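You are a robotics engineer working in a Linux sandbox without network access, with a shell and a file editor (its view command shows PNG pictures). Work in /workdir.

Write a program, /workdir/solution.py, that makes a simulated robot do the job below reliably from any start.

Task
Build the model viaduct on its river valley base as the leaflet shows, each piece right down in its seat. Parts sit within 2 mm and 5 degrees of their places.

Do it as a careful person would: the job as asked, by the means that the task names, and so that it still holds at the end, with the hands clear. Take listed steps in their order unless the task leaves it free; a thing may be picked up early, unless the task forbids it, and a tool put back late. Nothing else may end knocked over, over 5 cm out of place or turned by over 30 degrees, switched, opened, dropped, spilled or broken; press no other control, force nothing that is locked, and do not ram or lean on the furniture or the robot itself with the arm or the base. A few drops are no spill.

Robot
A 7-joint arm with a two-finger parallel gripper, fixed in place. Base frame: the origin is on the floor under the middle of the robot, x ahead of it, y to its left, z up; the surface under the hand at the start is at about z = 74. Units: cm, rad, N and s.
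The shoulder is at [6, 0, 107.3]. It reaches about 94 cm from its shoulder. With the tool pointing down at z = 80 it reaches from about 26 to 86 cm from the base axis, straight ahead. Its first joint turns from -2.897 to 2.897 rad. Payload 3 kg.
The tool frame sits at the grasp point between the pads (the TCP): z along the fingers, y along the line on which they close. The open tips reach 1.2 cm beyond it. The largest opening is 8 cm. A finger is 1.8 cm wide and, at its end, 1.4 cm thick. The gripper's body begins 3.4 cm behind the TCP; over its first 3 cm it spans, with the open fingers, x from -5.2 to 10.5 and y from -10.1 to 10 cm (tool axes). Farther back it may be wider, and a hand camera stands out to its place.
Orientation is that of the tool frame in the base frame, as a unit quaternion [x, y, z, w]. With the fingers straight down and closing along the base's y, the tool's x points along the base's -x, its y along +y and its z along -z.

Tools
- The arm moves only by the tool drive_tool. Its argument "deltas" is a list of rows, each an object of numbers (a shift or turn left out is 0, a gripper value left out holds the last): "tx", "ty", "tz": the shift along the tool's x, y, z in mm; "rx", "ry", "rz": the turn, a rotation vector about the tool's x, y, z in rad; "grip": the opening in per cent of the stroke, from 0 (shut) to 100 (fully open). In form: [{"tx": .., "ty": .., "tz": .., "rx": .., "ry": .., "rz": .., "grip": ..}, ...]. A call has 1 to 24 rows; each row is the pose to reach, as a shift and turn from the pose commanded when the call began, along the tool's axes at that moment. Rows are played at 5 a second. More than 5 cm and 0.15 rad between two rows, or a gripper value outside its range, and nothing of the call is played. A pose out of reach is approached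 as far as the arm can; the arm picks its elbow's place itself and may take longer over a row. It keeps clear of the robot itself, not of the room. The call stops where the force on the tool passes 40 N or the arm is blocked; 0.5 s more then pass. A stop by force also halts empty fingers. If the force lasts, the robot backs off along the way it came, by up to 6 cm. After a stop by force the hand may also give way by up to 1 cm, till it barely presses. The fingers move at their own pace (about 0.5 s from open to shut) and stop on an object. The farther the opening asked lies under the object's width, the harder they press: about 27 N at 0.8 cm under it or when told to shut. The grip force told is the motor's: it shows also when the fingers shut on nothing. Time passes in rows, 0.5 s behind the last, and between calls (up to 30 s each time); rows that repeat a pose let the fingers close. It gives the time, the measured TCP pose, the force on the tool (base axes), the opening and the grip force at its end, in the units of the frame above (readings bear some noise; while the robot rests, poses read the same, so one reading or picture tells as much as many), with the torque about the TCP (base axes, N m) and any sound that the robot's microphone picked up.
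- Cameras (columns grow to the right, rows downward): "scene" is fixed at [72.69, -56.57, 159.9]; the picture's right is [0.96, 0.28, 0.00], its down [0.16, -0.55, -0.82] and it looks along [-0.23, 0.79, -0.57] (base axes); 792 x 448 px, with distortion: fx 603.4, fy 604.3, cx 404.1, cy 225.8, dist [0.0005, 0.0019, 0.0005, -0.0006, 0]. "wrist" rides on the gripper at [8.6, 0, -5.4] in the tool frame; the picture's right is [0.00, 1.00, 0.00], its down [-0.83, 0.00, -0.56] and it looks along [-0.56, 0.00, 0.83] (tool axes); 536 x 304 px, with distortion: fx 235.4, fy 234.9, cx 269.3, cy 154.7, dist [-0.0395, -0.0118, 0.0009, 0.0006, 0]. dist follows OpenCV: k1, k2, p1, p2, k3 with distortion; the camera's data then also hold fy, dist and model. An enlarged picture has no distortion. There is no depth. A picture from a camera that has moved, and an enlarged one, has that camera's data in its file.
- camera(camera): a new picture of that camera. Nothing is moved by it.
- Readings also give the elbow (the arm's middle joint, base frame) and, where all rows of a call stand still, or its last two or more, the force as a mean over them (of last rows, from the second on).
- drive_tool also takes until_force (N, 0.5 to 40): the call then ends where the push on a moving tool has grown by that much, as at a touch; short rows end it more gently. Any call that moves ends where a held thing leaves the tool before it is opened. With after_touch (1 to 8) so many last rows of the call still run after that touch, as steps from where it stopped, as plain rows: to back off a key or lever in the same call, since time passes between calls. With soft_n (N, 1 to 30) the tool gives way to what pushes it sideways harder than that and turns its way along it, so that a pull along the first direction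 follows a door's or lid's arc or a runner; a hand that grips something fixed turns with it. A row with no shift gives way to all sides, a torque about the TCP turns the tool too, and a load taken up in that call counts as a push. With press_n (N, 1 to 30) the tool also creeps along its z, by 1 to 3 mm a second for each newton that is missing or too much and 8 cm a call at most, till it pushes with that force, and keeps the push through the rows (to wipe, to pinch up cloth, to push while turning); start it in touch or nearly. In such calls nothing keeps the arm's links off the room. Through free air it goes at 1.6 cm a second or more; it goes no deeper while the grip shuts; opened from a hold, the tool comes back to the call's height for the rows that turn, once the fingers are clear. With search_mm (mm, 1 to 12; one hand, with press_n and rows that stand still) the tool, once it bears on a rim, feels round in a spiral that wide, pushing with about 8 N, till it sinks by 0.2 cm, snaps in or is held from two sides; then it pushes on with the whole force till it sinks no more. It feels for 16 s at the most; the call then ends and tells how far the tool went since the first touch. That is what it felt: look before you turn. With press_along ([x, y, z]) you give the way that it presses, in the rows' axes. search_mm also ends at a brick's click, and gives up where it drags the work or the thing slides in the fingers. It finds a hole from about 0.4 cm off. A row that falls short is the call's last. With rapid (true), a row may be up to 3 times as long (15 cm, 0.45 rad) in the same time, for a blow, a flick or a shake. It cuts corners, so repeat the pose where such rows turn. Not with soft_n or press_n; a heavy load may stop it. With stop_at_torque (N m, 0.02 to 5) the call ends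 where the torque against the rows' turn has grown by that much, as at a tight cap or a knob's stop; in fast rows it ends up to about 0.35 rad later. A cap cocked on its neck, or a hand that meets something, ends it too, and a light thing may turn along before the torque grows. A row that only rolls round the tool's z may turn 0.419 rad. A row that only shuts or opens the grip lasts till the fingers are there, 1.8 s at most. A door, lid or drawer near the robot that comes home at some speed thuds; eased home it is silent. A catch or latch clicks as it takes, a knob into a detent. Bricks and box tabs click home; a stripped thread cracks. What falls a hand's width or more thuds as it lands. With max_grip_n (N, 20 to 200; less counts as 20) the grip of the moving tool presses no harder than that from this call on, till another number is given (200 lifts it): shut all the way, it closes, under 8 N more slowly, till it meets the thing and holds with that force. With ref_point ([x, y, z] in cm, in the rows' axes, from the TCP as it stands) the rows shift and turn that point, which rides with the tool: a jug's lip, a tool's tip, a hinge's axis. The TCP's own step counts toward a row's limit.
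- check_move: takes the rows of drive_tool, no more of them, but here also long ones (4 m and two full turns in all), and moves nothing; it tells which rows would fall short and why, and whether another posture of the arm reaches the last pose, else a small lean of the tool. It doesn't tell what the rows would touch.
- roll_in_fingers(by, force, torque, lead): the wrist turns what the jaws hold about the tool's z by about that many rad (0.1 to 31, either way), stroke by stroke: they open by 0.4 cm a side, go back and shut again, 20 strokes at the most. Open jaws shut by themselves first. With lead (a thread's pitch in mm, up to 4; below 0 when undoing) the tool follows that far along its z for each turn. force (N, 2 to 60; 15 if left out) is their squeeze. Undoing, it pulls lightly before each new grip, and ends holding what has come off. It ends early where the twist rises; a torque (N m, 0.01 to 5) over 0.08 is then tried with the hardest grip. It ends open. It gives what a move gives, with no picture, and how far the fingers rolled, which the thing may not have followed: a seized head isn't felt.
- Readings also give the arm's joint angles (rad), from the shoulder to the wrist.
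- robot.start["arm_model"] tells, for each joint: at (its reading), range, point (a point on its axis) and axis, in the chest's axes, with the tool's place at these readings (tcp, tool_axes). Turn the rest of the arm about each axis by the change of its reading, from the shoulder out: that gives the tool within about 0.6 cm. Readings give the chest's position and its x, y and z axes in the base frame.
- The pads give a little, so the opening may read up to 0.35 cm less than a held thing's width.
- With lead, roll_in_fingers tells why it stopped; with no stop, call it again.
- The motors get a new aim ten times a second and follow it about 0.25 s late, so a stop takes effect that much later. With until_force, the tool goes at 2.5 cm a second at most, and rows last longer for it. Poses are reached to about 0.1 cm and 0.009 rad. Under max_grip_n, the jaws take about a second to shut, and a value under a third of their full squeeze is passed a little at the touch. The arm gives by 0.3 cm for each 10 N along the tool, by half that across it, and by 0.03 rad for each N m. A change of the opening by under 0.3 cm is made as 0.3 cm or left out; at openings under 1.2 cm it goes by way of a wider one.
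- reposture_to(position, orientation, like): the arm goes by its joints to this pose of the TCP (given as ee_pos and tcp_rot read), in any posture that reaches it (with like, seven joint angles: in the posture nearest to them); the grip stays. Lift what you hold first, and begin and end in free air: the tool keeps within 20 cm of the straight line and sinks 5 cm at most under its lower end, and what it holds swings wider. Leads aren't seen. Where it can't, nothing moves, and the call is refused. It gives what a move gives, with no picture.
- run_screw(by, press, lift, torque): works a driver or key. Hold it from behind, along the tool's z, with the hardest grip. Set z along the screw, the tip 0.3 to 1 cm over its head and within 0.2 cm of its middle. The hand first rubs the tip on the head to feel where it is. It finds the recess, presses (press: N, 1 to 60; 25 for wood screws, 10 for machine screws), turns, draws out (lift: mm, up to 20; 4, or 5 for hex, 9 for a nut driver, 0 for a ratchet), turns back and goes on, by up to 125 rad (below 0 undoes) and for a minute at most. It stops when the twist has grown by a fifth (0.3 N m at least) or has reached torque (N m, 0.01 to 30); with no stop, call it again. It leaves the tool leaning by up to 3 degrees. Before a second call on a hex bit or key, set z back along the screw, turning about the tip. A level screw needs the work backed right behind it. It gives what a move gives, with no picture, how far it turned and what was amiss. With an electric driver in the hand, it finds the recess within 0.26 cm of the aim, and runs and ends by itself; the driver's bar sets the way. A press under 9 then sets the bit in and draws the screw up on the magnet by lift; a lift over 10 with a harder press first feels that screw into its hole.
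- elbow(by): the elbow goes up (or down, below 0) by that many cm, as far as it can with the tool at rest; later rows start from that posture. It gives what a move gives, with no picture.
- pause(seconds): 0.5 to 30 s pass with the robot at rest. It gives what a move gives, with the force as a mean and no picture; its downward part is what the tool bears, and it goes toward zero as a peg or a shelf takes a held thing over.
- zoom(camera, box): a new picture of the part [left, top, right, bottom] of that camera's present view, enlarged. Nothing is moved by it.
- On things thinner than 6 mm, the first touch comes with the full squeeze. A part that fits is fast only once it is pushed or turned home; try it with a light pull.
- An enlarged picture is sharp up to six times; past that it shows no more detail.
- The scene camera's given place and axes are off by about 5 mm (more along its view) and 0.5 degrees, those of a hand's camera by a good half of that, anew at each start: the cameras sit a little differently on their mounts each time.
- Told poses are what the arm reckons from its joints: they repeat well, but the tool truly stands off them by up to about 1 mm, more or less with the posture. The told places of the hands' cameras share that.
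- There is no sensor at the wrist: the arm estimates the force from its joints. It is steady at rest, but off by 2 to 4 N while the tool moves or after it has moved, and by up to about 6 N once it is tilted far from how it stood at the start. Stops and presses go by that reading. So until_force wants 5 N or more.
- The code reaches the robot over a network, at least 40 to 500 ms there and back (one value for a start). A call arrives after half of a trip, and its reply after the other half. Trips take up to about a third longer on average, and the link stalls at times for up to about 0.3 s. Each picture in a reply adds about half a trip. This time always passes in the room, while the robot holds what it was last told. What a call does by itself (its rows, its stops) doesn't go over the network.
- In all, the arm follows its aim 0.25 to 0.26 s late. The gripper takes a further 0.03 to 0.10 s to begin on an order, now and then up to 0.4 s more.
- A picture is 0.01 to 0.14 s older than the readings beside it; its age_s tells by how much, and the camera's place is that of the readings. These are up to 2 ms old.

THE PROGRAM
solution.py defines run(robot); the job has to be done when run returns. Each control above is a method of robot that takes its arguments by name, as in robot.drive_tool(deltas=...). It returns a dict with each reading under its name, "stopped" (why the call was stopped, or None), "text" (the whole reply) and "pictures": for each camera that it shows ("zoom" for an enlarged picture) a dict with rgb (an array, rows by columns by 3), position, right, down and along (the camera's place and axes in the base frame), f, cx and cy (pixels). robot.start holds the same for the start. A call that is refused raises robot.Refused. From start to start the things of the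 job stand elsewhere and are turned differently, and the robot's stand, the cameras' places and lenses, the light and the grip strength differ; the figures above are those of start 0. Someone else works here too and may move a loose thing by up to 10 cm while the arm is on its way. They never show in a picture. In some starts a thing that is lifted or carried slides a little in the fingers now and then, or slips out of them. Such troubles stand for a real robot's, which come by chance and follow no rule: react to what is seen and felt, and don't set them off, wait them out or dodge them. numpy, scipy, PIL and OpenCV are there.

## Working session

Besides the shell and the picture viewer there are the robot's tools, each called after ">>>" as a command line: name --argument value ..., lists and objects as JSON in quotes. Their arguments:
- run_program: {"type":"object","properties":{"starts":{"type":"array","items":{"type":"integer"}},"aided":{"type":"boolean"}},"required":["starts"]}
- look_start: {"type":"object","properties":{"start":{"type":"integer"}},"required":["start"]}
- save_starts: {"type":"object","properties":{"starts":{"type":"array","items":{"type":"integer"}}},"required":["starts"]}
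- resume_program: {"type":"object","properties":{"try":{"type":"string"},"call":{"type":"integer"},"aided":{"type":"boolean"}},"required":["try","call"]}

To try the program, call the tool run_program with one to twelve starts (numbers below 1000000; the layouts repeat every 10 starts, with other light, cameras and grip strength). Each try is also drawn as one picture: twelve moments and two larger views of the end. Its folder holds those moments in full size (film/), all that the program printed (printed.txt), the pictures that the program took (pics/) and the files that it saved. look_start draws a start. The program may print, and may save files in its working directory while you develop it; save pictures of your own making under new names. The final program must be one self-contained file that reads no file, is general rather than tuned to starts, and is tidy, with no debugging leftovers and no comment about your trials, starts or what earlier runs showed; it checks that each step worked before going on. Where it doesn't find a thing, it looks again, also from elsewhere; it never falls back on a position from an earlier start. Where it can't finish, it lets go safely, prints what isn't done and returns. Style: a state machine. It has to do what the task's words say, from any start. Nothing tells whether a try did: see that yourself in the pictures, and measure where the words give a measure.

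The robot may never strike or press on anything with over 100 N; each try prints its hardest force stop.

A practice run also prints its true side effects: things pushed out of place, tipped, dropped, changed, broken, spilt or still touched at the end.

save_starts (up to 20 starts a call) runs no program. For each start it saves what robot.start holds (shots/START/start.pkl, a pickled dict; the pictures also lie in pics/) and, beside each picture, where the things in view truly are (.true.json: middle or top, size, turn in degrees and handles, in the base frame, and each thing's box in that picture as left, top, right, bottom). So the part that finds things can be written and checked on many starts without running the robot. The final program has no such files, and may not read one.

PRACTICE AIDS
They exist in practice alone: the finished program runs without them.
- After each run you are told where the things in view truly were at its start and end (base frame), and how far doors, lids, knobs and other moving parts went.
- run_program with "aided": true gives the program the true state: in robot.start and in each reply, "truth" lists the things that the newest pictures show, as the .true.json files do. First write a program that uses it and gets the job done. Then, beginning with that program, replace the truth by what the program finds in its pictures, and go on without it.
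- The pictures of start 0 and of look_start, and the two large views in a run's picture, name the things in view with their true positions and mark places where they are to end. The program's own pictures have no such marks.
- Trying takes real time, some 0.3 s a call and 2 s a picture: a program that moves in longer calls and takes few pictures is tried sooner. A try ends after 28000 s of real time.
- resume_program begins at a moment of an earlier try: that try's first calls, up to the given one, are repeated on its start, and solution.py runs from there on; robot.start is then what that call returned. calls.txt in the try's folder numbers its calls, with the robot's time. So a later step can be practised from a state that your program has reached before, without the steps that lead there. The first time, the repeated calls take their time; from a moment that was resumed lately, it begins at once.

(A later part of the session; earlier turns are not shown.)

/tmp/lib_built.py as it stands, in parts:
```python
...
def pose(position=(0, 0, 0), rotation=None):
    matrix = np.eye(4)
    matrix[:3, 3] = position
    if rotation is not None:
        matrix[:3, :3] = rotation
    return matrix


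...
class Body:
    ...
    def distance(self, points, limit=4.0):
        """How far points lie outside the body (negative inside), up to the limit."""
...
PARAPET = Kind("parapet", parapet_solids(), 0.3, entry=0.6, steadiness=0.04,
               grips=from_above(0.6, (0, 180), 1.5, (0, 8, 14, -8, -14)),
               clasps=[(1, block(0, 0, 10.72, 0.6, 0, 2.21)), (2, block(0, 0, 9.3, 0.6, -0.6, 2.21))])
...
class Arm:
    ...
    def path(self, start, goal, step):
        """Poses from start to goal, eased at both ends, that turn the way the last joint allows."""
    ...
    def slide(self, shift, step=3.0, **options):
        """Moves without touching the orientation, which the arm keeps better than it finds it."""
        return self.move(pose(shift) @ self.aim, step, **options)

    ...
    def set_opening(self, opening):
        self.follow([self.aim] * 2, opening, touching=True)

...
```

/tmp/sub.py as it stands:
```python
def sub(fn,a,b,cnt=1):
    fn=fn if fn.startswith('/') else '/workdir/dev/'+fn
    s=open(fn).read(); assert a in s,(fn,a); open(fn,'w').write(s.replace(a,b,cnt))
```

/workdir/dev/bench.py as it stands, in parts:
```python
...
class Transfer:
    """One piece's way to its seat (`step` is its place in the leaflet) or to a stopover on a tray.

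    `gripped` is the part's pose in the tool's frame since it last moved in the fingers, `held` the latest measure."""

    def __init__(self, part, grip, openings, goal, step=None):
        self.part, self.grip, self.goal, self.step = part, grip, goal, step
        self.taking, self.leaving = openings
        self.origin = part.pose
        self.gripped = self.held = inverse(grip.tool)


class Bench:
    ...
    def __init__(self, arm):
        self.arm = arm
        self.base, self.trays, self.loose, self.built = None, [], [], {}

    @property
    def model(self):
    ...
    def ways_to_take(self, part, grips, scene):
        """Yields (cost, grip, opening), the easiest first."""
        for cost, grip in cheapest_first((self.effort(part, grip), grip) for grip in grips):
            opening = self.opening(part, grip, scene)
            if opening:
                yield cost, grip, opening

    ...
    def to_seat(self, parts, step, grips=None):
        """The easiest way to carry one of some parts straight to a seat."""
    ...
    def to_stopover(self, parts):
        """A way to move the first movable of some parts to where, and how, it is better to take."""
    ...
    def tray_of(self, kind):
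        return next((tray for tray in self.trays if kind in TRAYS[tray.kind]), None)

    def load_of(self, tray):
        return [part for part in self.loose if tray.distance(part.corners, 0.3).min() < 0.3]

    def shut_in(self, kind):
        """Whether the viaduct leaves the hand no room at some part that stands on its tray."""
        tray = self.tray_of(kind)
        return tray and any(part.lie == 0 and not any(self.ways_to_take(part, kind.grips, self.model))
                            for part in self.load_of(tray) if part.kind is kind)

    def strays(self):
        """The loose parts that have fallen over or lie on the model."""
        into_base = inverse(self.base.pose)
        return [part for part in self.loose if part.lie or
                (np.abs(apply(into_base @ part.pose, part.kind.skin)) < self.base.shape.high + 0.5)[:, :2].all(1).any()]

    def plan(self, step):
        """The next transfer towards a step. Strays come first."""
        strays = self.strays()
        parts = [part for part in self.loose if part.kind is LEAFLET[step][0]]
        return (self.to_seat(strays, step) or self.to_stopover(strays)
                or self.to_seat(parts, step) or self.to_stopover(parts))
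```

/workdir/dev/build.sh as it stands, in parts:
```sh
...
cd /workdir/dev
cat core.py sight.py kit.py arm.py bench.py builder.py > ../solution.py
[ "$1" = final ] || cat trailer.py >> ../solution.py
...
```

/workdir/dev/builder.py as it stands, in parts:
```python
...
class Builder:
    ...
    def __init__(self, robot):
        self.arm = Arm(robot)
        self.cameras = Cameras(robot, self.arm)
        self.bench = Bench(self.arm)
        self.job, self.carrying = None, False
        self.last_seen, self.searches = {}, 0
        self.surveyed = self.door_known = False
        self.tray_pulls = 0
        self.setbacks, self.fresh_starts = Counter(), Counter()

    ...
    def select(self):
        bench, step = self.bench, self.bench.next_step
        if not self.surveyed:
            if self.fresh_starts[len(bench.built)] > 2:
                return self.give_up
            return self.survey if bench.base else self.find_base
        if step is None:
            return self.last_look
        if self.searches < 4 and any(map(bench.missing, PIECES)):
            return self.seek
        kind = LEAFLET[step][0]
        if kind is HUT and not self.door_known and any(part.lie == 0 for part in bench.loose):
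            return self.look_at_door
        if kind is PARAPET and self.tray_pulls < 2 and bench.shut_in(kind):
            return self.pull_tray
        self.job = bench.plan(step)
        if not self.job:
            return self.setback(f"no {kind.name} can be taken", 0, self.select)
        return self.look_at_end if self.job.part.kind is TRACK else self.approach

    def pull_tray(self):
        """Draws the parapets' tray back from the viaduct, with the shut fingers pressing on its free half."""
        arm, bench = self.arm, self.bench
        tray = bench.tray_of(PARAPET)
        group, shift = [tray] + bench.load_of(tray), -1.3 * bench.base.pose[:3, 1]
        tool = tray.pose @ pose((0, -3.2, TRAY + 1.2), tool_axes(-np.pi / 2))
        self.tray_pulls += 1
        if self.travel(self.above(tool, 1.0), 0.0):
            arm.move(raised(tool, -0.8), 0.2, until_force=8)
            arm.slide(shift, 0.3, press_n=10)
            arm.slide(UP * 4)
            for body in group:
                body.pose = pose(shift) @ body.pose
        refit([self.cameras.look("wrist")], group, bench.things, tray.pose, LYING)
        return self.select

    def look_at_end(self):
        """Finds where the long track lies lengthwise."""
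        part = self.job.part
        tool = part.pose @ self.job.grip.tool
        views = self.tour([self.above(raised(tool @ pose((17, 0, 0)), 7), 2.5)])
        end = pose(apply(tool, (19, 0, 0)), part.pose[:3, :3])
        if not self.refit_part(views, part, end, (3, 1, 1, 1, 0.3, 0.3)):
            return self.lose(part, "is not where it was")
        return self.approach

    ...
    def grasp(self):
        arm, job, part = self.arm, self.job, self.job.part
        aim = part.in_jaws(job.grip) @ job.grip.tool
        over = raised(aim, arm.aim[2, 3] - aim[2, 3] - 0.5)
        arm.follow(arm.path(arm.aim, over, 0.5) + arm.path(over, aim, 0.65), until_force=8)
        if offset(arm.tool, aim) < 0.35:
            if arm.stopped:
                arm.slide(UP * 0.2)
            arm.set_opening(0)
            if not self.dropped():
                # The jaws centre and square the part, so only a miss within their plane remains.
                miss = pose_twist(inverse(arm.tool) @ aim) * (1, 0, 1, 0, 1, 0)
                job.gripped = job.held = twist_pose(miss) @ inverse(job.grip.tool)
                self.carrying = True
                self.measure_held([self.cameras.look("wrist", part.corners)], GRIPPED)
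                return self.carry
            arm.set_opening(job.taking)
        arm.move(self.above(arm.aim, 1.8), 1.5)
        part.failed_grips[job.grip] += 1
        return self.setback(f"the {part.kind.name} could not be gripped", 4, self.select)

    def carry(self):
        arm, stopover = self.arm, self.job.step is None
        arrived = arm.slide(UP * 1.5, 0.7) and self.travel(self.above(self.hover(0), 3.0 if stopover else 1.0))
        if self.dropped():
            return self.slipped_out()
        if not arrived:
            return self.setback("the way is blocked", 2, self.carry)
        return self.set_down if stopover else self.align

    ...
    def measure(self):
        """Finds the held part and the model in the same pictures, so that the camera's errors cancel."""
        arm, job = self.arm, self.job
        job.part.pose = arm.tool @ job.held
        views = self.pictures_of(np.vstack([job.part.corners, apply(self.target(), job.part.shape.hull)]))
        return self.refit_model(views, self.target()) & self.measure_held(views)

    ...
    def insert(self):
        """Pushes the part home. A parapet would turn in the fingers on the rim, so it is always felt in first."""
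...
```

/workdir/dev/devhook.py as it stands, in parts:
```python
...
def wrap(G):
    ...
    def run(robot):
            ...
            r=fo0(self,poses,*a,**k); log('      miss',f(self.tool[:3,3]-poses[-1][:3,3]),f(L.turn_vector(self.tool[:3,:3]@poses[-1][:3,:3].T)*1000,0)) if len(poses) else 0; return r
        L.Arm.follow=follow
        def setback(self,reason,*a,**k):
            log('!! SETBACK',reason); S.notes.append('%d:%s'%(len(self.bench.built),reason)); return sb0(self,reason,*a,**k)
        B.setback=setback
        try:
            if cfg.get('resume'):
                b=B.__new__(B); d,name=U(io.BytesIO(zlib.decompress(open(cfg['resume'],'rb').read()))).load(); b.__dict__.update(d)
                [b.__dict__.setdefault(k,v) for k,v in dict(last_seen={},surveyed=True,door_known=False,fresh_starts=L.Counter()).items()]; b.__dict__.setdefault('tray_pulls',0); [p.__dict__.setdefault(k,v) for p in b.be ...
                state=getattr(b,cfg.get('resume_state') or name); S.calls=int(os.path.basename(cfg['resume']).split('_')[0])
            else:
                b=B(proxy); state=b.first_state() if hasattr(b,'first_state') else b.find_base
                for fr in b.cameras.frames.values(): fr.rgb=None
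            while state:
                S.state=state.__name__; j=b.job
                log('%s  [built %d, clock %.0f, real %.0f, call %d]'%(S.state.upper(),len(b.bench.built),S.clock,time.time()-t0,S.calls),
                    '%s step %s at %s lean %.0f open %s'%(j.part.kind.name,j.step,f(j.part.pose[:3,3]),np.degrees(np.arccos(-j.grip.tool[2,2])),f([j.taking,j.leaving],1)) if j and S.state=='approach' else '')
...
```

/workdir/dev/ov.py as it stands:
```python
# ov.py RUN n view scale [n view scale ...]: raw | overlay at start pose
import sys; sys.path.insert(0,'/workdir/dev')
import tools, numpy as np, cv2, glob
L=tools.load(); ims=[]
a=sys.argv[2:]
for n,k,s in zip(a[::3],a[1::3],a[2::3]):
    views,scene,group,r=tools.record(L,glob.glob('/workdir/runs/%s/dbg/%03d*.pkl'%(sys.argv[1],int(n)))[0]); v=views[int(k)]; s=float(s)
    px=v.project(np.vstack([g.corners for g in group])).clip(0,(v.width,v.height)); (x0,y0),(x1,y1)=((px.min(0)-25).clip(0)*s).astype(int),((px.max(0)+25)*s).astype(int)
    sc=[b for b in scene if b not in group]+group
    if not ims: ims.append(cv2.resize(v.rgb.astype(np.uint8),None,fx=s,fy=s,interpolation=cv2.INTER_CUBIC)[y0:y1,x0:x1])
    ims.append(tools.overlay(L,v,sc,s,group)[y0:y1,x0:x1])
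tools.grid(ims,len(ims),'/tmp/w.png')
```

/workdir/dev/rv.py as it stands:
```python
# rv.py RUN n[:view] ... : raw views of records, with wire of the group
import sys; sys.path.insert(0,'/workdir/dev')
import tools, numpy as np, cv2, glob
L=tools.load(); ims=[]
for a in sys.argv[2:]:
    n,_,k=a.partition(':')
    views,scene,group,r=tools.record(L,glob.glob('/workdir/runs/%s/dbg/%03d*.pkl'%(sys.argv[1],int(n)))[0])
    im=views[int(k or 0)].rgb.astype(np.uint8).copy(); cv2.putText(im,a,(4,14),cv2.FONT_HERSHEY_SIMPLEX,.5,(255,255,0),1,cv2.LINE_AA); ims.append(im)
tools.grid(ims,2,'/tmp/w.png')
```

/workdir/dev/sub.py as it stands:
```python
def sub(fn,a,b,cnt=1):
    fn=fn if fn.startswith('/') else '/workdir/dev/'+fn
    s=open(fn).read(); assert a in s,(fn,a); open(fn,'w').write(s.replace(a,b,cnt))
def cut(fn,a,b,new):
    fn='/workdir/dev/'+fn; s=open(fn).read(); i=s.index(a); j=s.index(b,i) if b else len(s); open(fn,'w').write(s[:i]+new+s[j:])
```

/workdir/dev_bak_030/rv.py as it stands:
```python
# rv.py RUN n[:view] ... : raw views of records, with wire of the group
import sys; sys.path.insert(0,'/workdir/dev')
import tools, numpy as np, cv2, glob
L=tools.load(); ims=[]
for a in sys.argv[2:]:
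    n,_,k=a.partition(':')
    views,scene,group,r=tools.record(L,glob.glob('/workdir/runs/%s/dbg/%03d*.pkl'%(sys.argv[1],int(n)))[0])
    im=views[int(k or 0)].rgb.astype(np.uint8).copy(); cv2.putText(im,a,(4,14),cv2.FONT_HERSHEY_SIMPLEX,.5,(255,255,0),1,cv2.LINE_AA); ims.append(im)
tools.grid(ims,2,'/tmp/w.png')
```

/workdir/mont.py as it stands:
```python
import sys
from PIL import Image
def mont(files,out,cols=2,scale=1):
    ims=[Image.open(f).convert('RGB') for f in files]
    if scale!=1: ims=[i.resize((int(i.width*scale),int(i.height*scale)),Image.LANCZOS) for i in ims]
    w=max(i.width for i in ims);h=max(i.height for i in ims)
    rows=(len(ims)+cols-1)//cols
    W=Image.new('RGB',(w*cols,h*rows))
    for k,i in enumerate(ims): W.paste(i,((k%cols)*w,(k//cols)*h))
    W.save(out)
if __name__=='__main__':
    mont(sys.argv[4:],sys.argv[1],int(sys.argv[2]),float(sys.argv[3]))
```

```bash
cd /workdir; python3 - <<'E'
import sys; sys.path.insert(0,'dev')
from sub import sub,cut
cut('builder.py','    def pull_tray(self):','    def look_at_end','')
sub('builder.py','''        if kind is PARAPET and self.tray_pulls < 2 and bench.shut_in(kind):
            return self.pull_tray
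''','')
sub('builder.py','''        self.tray_pulls = 0
''','')
sub('builder.py','''                return self.carry
            arm.set_opening(job.taking)''','''                return self.pull_tray if job.tow else self.carry
            arm.set_opening(job.taking)''')
sub('builder.py','''    def carry(self):''','''    def pull_tray(self):
        """Draws a tray back from the viaduct by the parapet in the jaws, which is still in its holder."""
        arm, job, start = self.arm, self.job, self.arm.tool
        arm.slide(-2.0 * self.bench.base.pose[:3, 1], 0.3, until_force=10)
        for body in job.tow:
            body.pose = pose((arm.tool - start)[:3, 3] * (1, 1, 0)) @ body.pose
        job.origin, self.bench.pulled = job.part.pose, True
        return self.carry

    def carry(self):''')
sub('bench.py','''    `gripped` is the part's pose in the tool's frame since it last moved in the fingers, `held` the latest measure."""''',
'''    `gripped` is the part's pose in the tool's frame since it last moved in the fingers, `held` the latest measure.
    `tow` is a tray and its load, if they are to be pulled aside before the part is lifted."""''')
sub('bench.py','''        self.origin = part.pose
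''','''        self.origin, self.tow = part.pose, []
''')
sub('bench.py','''None, [], [], {}
''','''None, [], [], {}
        self.pulled = False
''')
cut('bench.py','    def load_of(self','    def strays(self','''    def towing(self, step):
        """If the viaduct leaves the hand no room at some holder: a transfer that first pulls their tray back."""
        tray = self.tray_of(PARAPET)
        if self.pulled or not tray:
            return None
        load = [part for part in self.loose if tray.distance(part.corners, 0.3).min() < 0.3]
        standing = [part for part in load if part.kind is PARAPET and part.lie == 0]
        if all(any(self.ways_to_take(part, PARAPET.grips, self.model)) for part in standing):
            return None
        transfer = self.to_seat([part for part in standing if np.linalg.norm(part.middle - tray.middle) < 7], step)
        if transfer:
            transfer.tow = [tray] + load
        return transfer

''')
sub('bench.py','''        return (self.to_seat(strays, step) or self.to_stopover(strays)
''','''        return (self.to_seat(strays, step) or self.to_stopover(strays) or self.towing(step)
''')
sub('devhook.py',"b.__dict__.setdefault('tray_pulls',0);","b.bench.__dict__.setdefault('pulled',False); b.job and b.job.__dict__.setdefault('tow',[]);")
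E
python3 dev/q.py 036_start58 "LAST_LOOK" 60 | cut -c1-130 | grep -v "^   #"
```

```text
LAST_LOOK b17 
   L222 base q=0.48 d=[0.04 -0.04 0.03] r=[0.2 0.1 0.1] (+3, best 0.49)
   L226 parapet q=0.62 d=[0.03 -0.03 -0.01] r=[0.5 -0.1 0.1] (+1, best 0.62)
   L228 base q=0.55 d=[0.01 -0.04 -0.02] r=[-0.2 0.0 0.0] (+3, best 0.55)
   L232 parapet q=0.39 d=[0.05 0.01 -0.06] r=[0.5 -0.2 -0.4] (+3, best 0.52)
   L236 base q=0.59 d=[-0.01 0.05 -0.04] r=[0.0 0.0 -0.0] (+3, best 0.59)
   L240 parapet q=0.59 d=[0.05 0.09 -0.07] r=[1.6 0.1 -0.2] (+3, best 0.59)
   L244 base q=0.57 d=[-0.02 0.02 -0] r=[-0.0 -0.1 -0.1] (+3, best 0.57)
   L248 parapet q=0.53 d=[0.05 0.02 -0.07] r=[0.4 -0.2 -0.4] (+3, best 0.58)
   L252 base q=0.49 d=[-0.01 -0.03 0.01] r=[0.3 -0.0 0.2] (+3, best 0.49)
   L256 parapet q=0.59 d=[0 -0.04 -0.01] r=[0.3 0.0 -0.0] (+3, best 0.60)
   L260 base q=0.52 d=[0.01 -0.07 -0.03] r=[-0.1 0.0 0.0] (+3, best 0.52)
   L264 parapet q=0.50 d=[0.03 0.06 -0.09] r=[1.1 -0.2 -0.1] (+3, best 0.50)
   L268 base q=0.54 d=[0.01 0.06 -0.01] r=[-0.0 0.0 -0.0] (+3, best 0.54)
   L272 parapet q=0.59 d=[0.05 0.08 -0.06] r=[1.3 -0.1 -0.0] (+3, best 0.59)
   L276 base q=0.54 d=[-0.01 0.03 -0.01] r=[-0.1 -0.0 -0.0] (+3, best 0.55)
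   L280 parapet q=0.50 d=[0.04 0.08 -0.09] r=[1.3 -0.2 -0.1] (+3, best 0.50)
!! SETBACK the parapet is not seated
SELECT b16 
APPROACH b16 parapet step 15 at [44.61 57.87 89.47] lean 14 open [1.3 2.4]
   L284 parapet q=0 d=[0 0 0] r=[-0.0 -0.0 -0.0] (+1, best 0.00)
!! SETBACK the parapet is not where it was
SEEK b16 
   L286 parapet q=0.62 d=[0 -0.02 0] r=[-0.1 0.1 0.1] (+1, best 0.62)
SELECT b17 
LAST_LOOK b17 
   L288 base q=0.47 d=[0.04 -0.03 -0.01] r=[0.2 0.1 -0.0] (+3, best 0.47)
   L292 parapet q=0.63 d=[0.03 -0.03 -0] r=[0.4 -0.2 0.1] (+1, best 0.63)
   L294 base q=0.56 d=[0.03 -0.06 -0.03] r=[-0.1 0.1 0.1] (+3, best 0.56)
   L298 parapet q=0.34 d=[0.05 0.01 -0.05] r=[0.5 -0.2 -0.4] (+3, best 0.54)
   L302 base q=0.61 d=[0.01 0.04 -0.03] r=[0.1 0.1 -0.0] (+1, best 0.61)
   L304 parapet q=0.60 d=[0.05 0.09 -0.06] r=[1.7 0.1 -0.2] (+3, best 0.60)
   L308 base q=0.57 d=[-0.03 -0.02 -0.02] r=[-0.0 -0.0 -0.1] (+3, best 0.57)
   L312 parapet q=0.55 d=[0.05 0.03 -0.07] r=[0.3 -0.2 -0.4] (+3, best 0.59)
   L316 base q=0.48 d=[0 -0.04 0.04] r=[0.3 -0.0 0.1] (+3, best 0.48)
   L320 parapet q=0.72 d=[-0.05 -0.02 -0.02] r=[0.4 0.1 0.1]
   L321 base q=0.54 d=[0.02 -0.06 -0] r=[-0.2 0.0 -0.0] (+3, best 0.54)
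   L325 parapet q=0.55 d=[0.03 0.06 -0.09] r=[1.1 -0.1 0.0] (+3, best 0.55)
   L329 base q=0.56 d=[0 0.07 -0.01] r=[0.0 0.0 0.0] (+3, best 0.56)
   L333 parapet q=0.57 d=[0.07 0.04 -0.03] r=[1.0 -0.1 -0.1] (+3, best 0.58)
```

```bash
cd /workdir; grep "L26[4-7]\|L27[2-5]\|L28[0-5]" runs/036_start58/log.txt | cut -c1-100; python3 dev/ov.py 036_start58 273 1 2 ; cp /tmp/w.png /tmp/w1.png; python3 dev/rv.py 036_start58 284 273:0; python3 mont.py /tmp/w2.png 1 1 /tmp/w1.png /tmp/w.png
```

```text
   L264 parapet q=0.50 d=[0.03 0.06 -0.09] r=[1.1 -0.2 -0.1] (0.1s)
   L265 parapet q=0.31 d=[0.01 -0.09 -0.13] r=[0.1 -0.0 0.0] (0.1s)
   L266 parapet q=0.31 d=[0.06 0.07 -0.11] r=[0.9 -0.0 0.1] (0.1s)
   L267 parapet q=0.32 d=[0.02 -0.09 -0.13] r=[0.1 -0.0 -0.0] (0.1s)
   L272 parapet q=0.59 d=[0.05 0.08 -0.06] r=[1.3 -0.1 -0.0] (0.1s)
   L273 parapet q=0.51 d=[0.03 -0.08 -0.18] r=[0.1 -0.0 -0.0] (0.1s)
   L274 parapet q=0.28 d=[0.07 -0.17 -0.13] r=[-0.3 -0.2 -0.0] (0.1s)
   L275 parapet q=0.32 d=[-0.00 -0.00 -0.00] r=[-0.0 -0.0 0.0] (0.1s)
   L280 parapet q=0.50 d=[0.04 0.08 -0.09] r=[1.3 -0.2 -0.1] (0.1s)
   L281 parapet q=0.37 d=[0.00 -0.09 -0.13] r=[0.1 -0.0 0.1] (0.1s)
   L282 parapet q=0.25 d=[0.04 -0.14 -0.11] r=[0.2 0.0 0.2] (0.1s)
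   L283 parapet q=0.52 d=[-0.00 -0.00 0.00] r=[-0.0 -0.0 0.0] (0.1s)
   L284 parapet q=0.00 d=[0.00 0.00 0.00] r=[-0.0 -0.0 -0.0] (0.0s)
   L285 parapet q=0.00 d=[0.00 0.00 0.00] r=[-0.0 -0.0 -0.0] (0.0s)
```

View /tmp/w2.png

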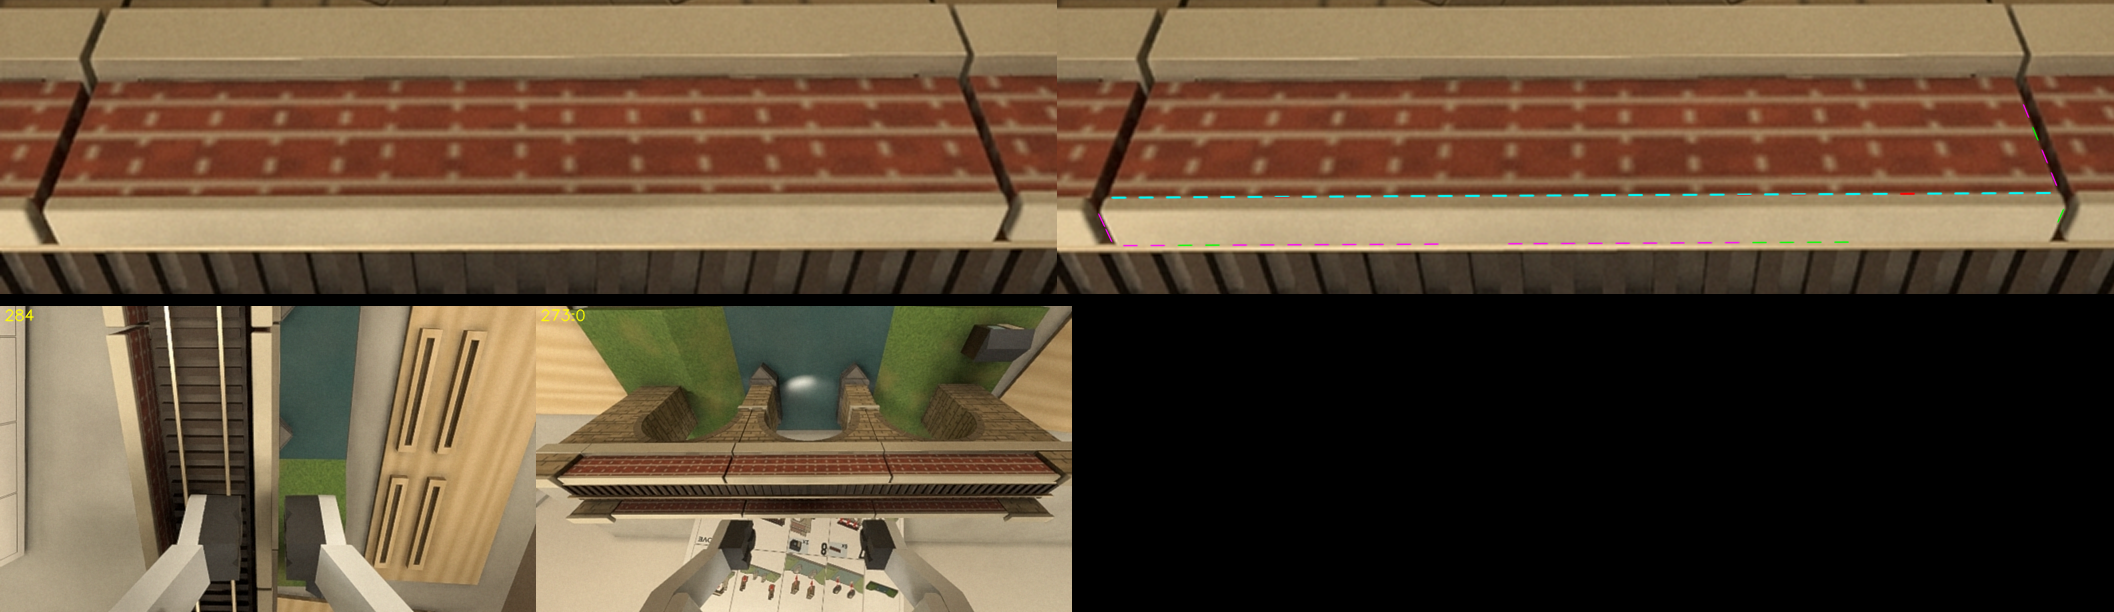

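```bash
cd /workdir; ls dev; wc -l dev/core.py dev/sight.py dev/kit.py dev/arm.py dev/bench.py dev/builder.py; cat dev/cfg.json; cat dev/build.sh
```

```text
__pycache__
arm.py
ba.py
ba_state.pkl
bench.py
build.sh
builder.py
cfg.json
cfg.sh
core.py
core_ba.py
devhook.py
dims.json
from.sh
hk_cling.py
hk_dip.py
hk_drop.py
hk_rub.py
hk_scatter.py
hk_touch.py
hk_tray.py
kit.py
layouts.py
lg.py
mv.py
ortho.py
ov.py
pmodel.py
q.py
rv.py
sh.sh
sight.py
slides.py
sub.py
sv.py
tools.py
trailer.py
wire.py
  289 dev/core.py
  331 dev/sight.py
  209 dev/kit.py
  258 dev/arm.py
  221 dev/bench.py
  617 dev/builder.py
 1925 total
{"resume":"/workdir/runs/030_start58/snap/0231_select.pkl","overlay":0,"record":1,"joints":1,"max_setbacks":14}
#!/bin/sh
# build.sh dev|final
cd /workdir/dev
cat core.py sight.py kit.py arm.py bench.py builder.py > ../solution.py
[ "$1" = final ] || cat trailer.py >> ../solution.py
python3 -m py_compile ../solution.py && wc -l ../solution.py
```

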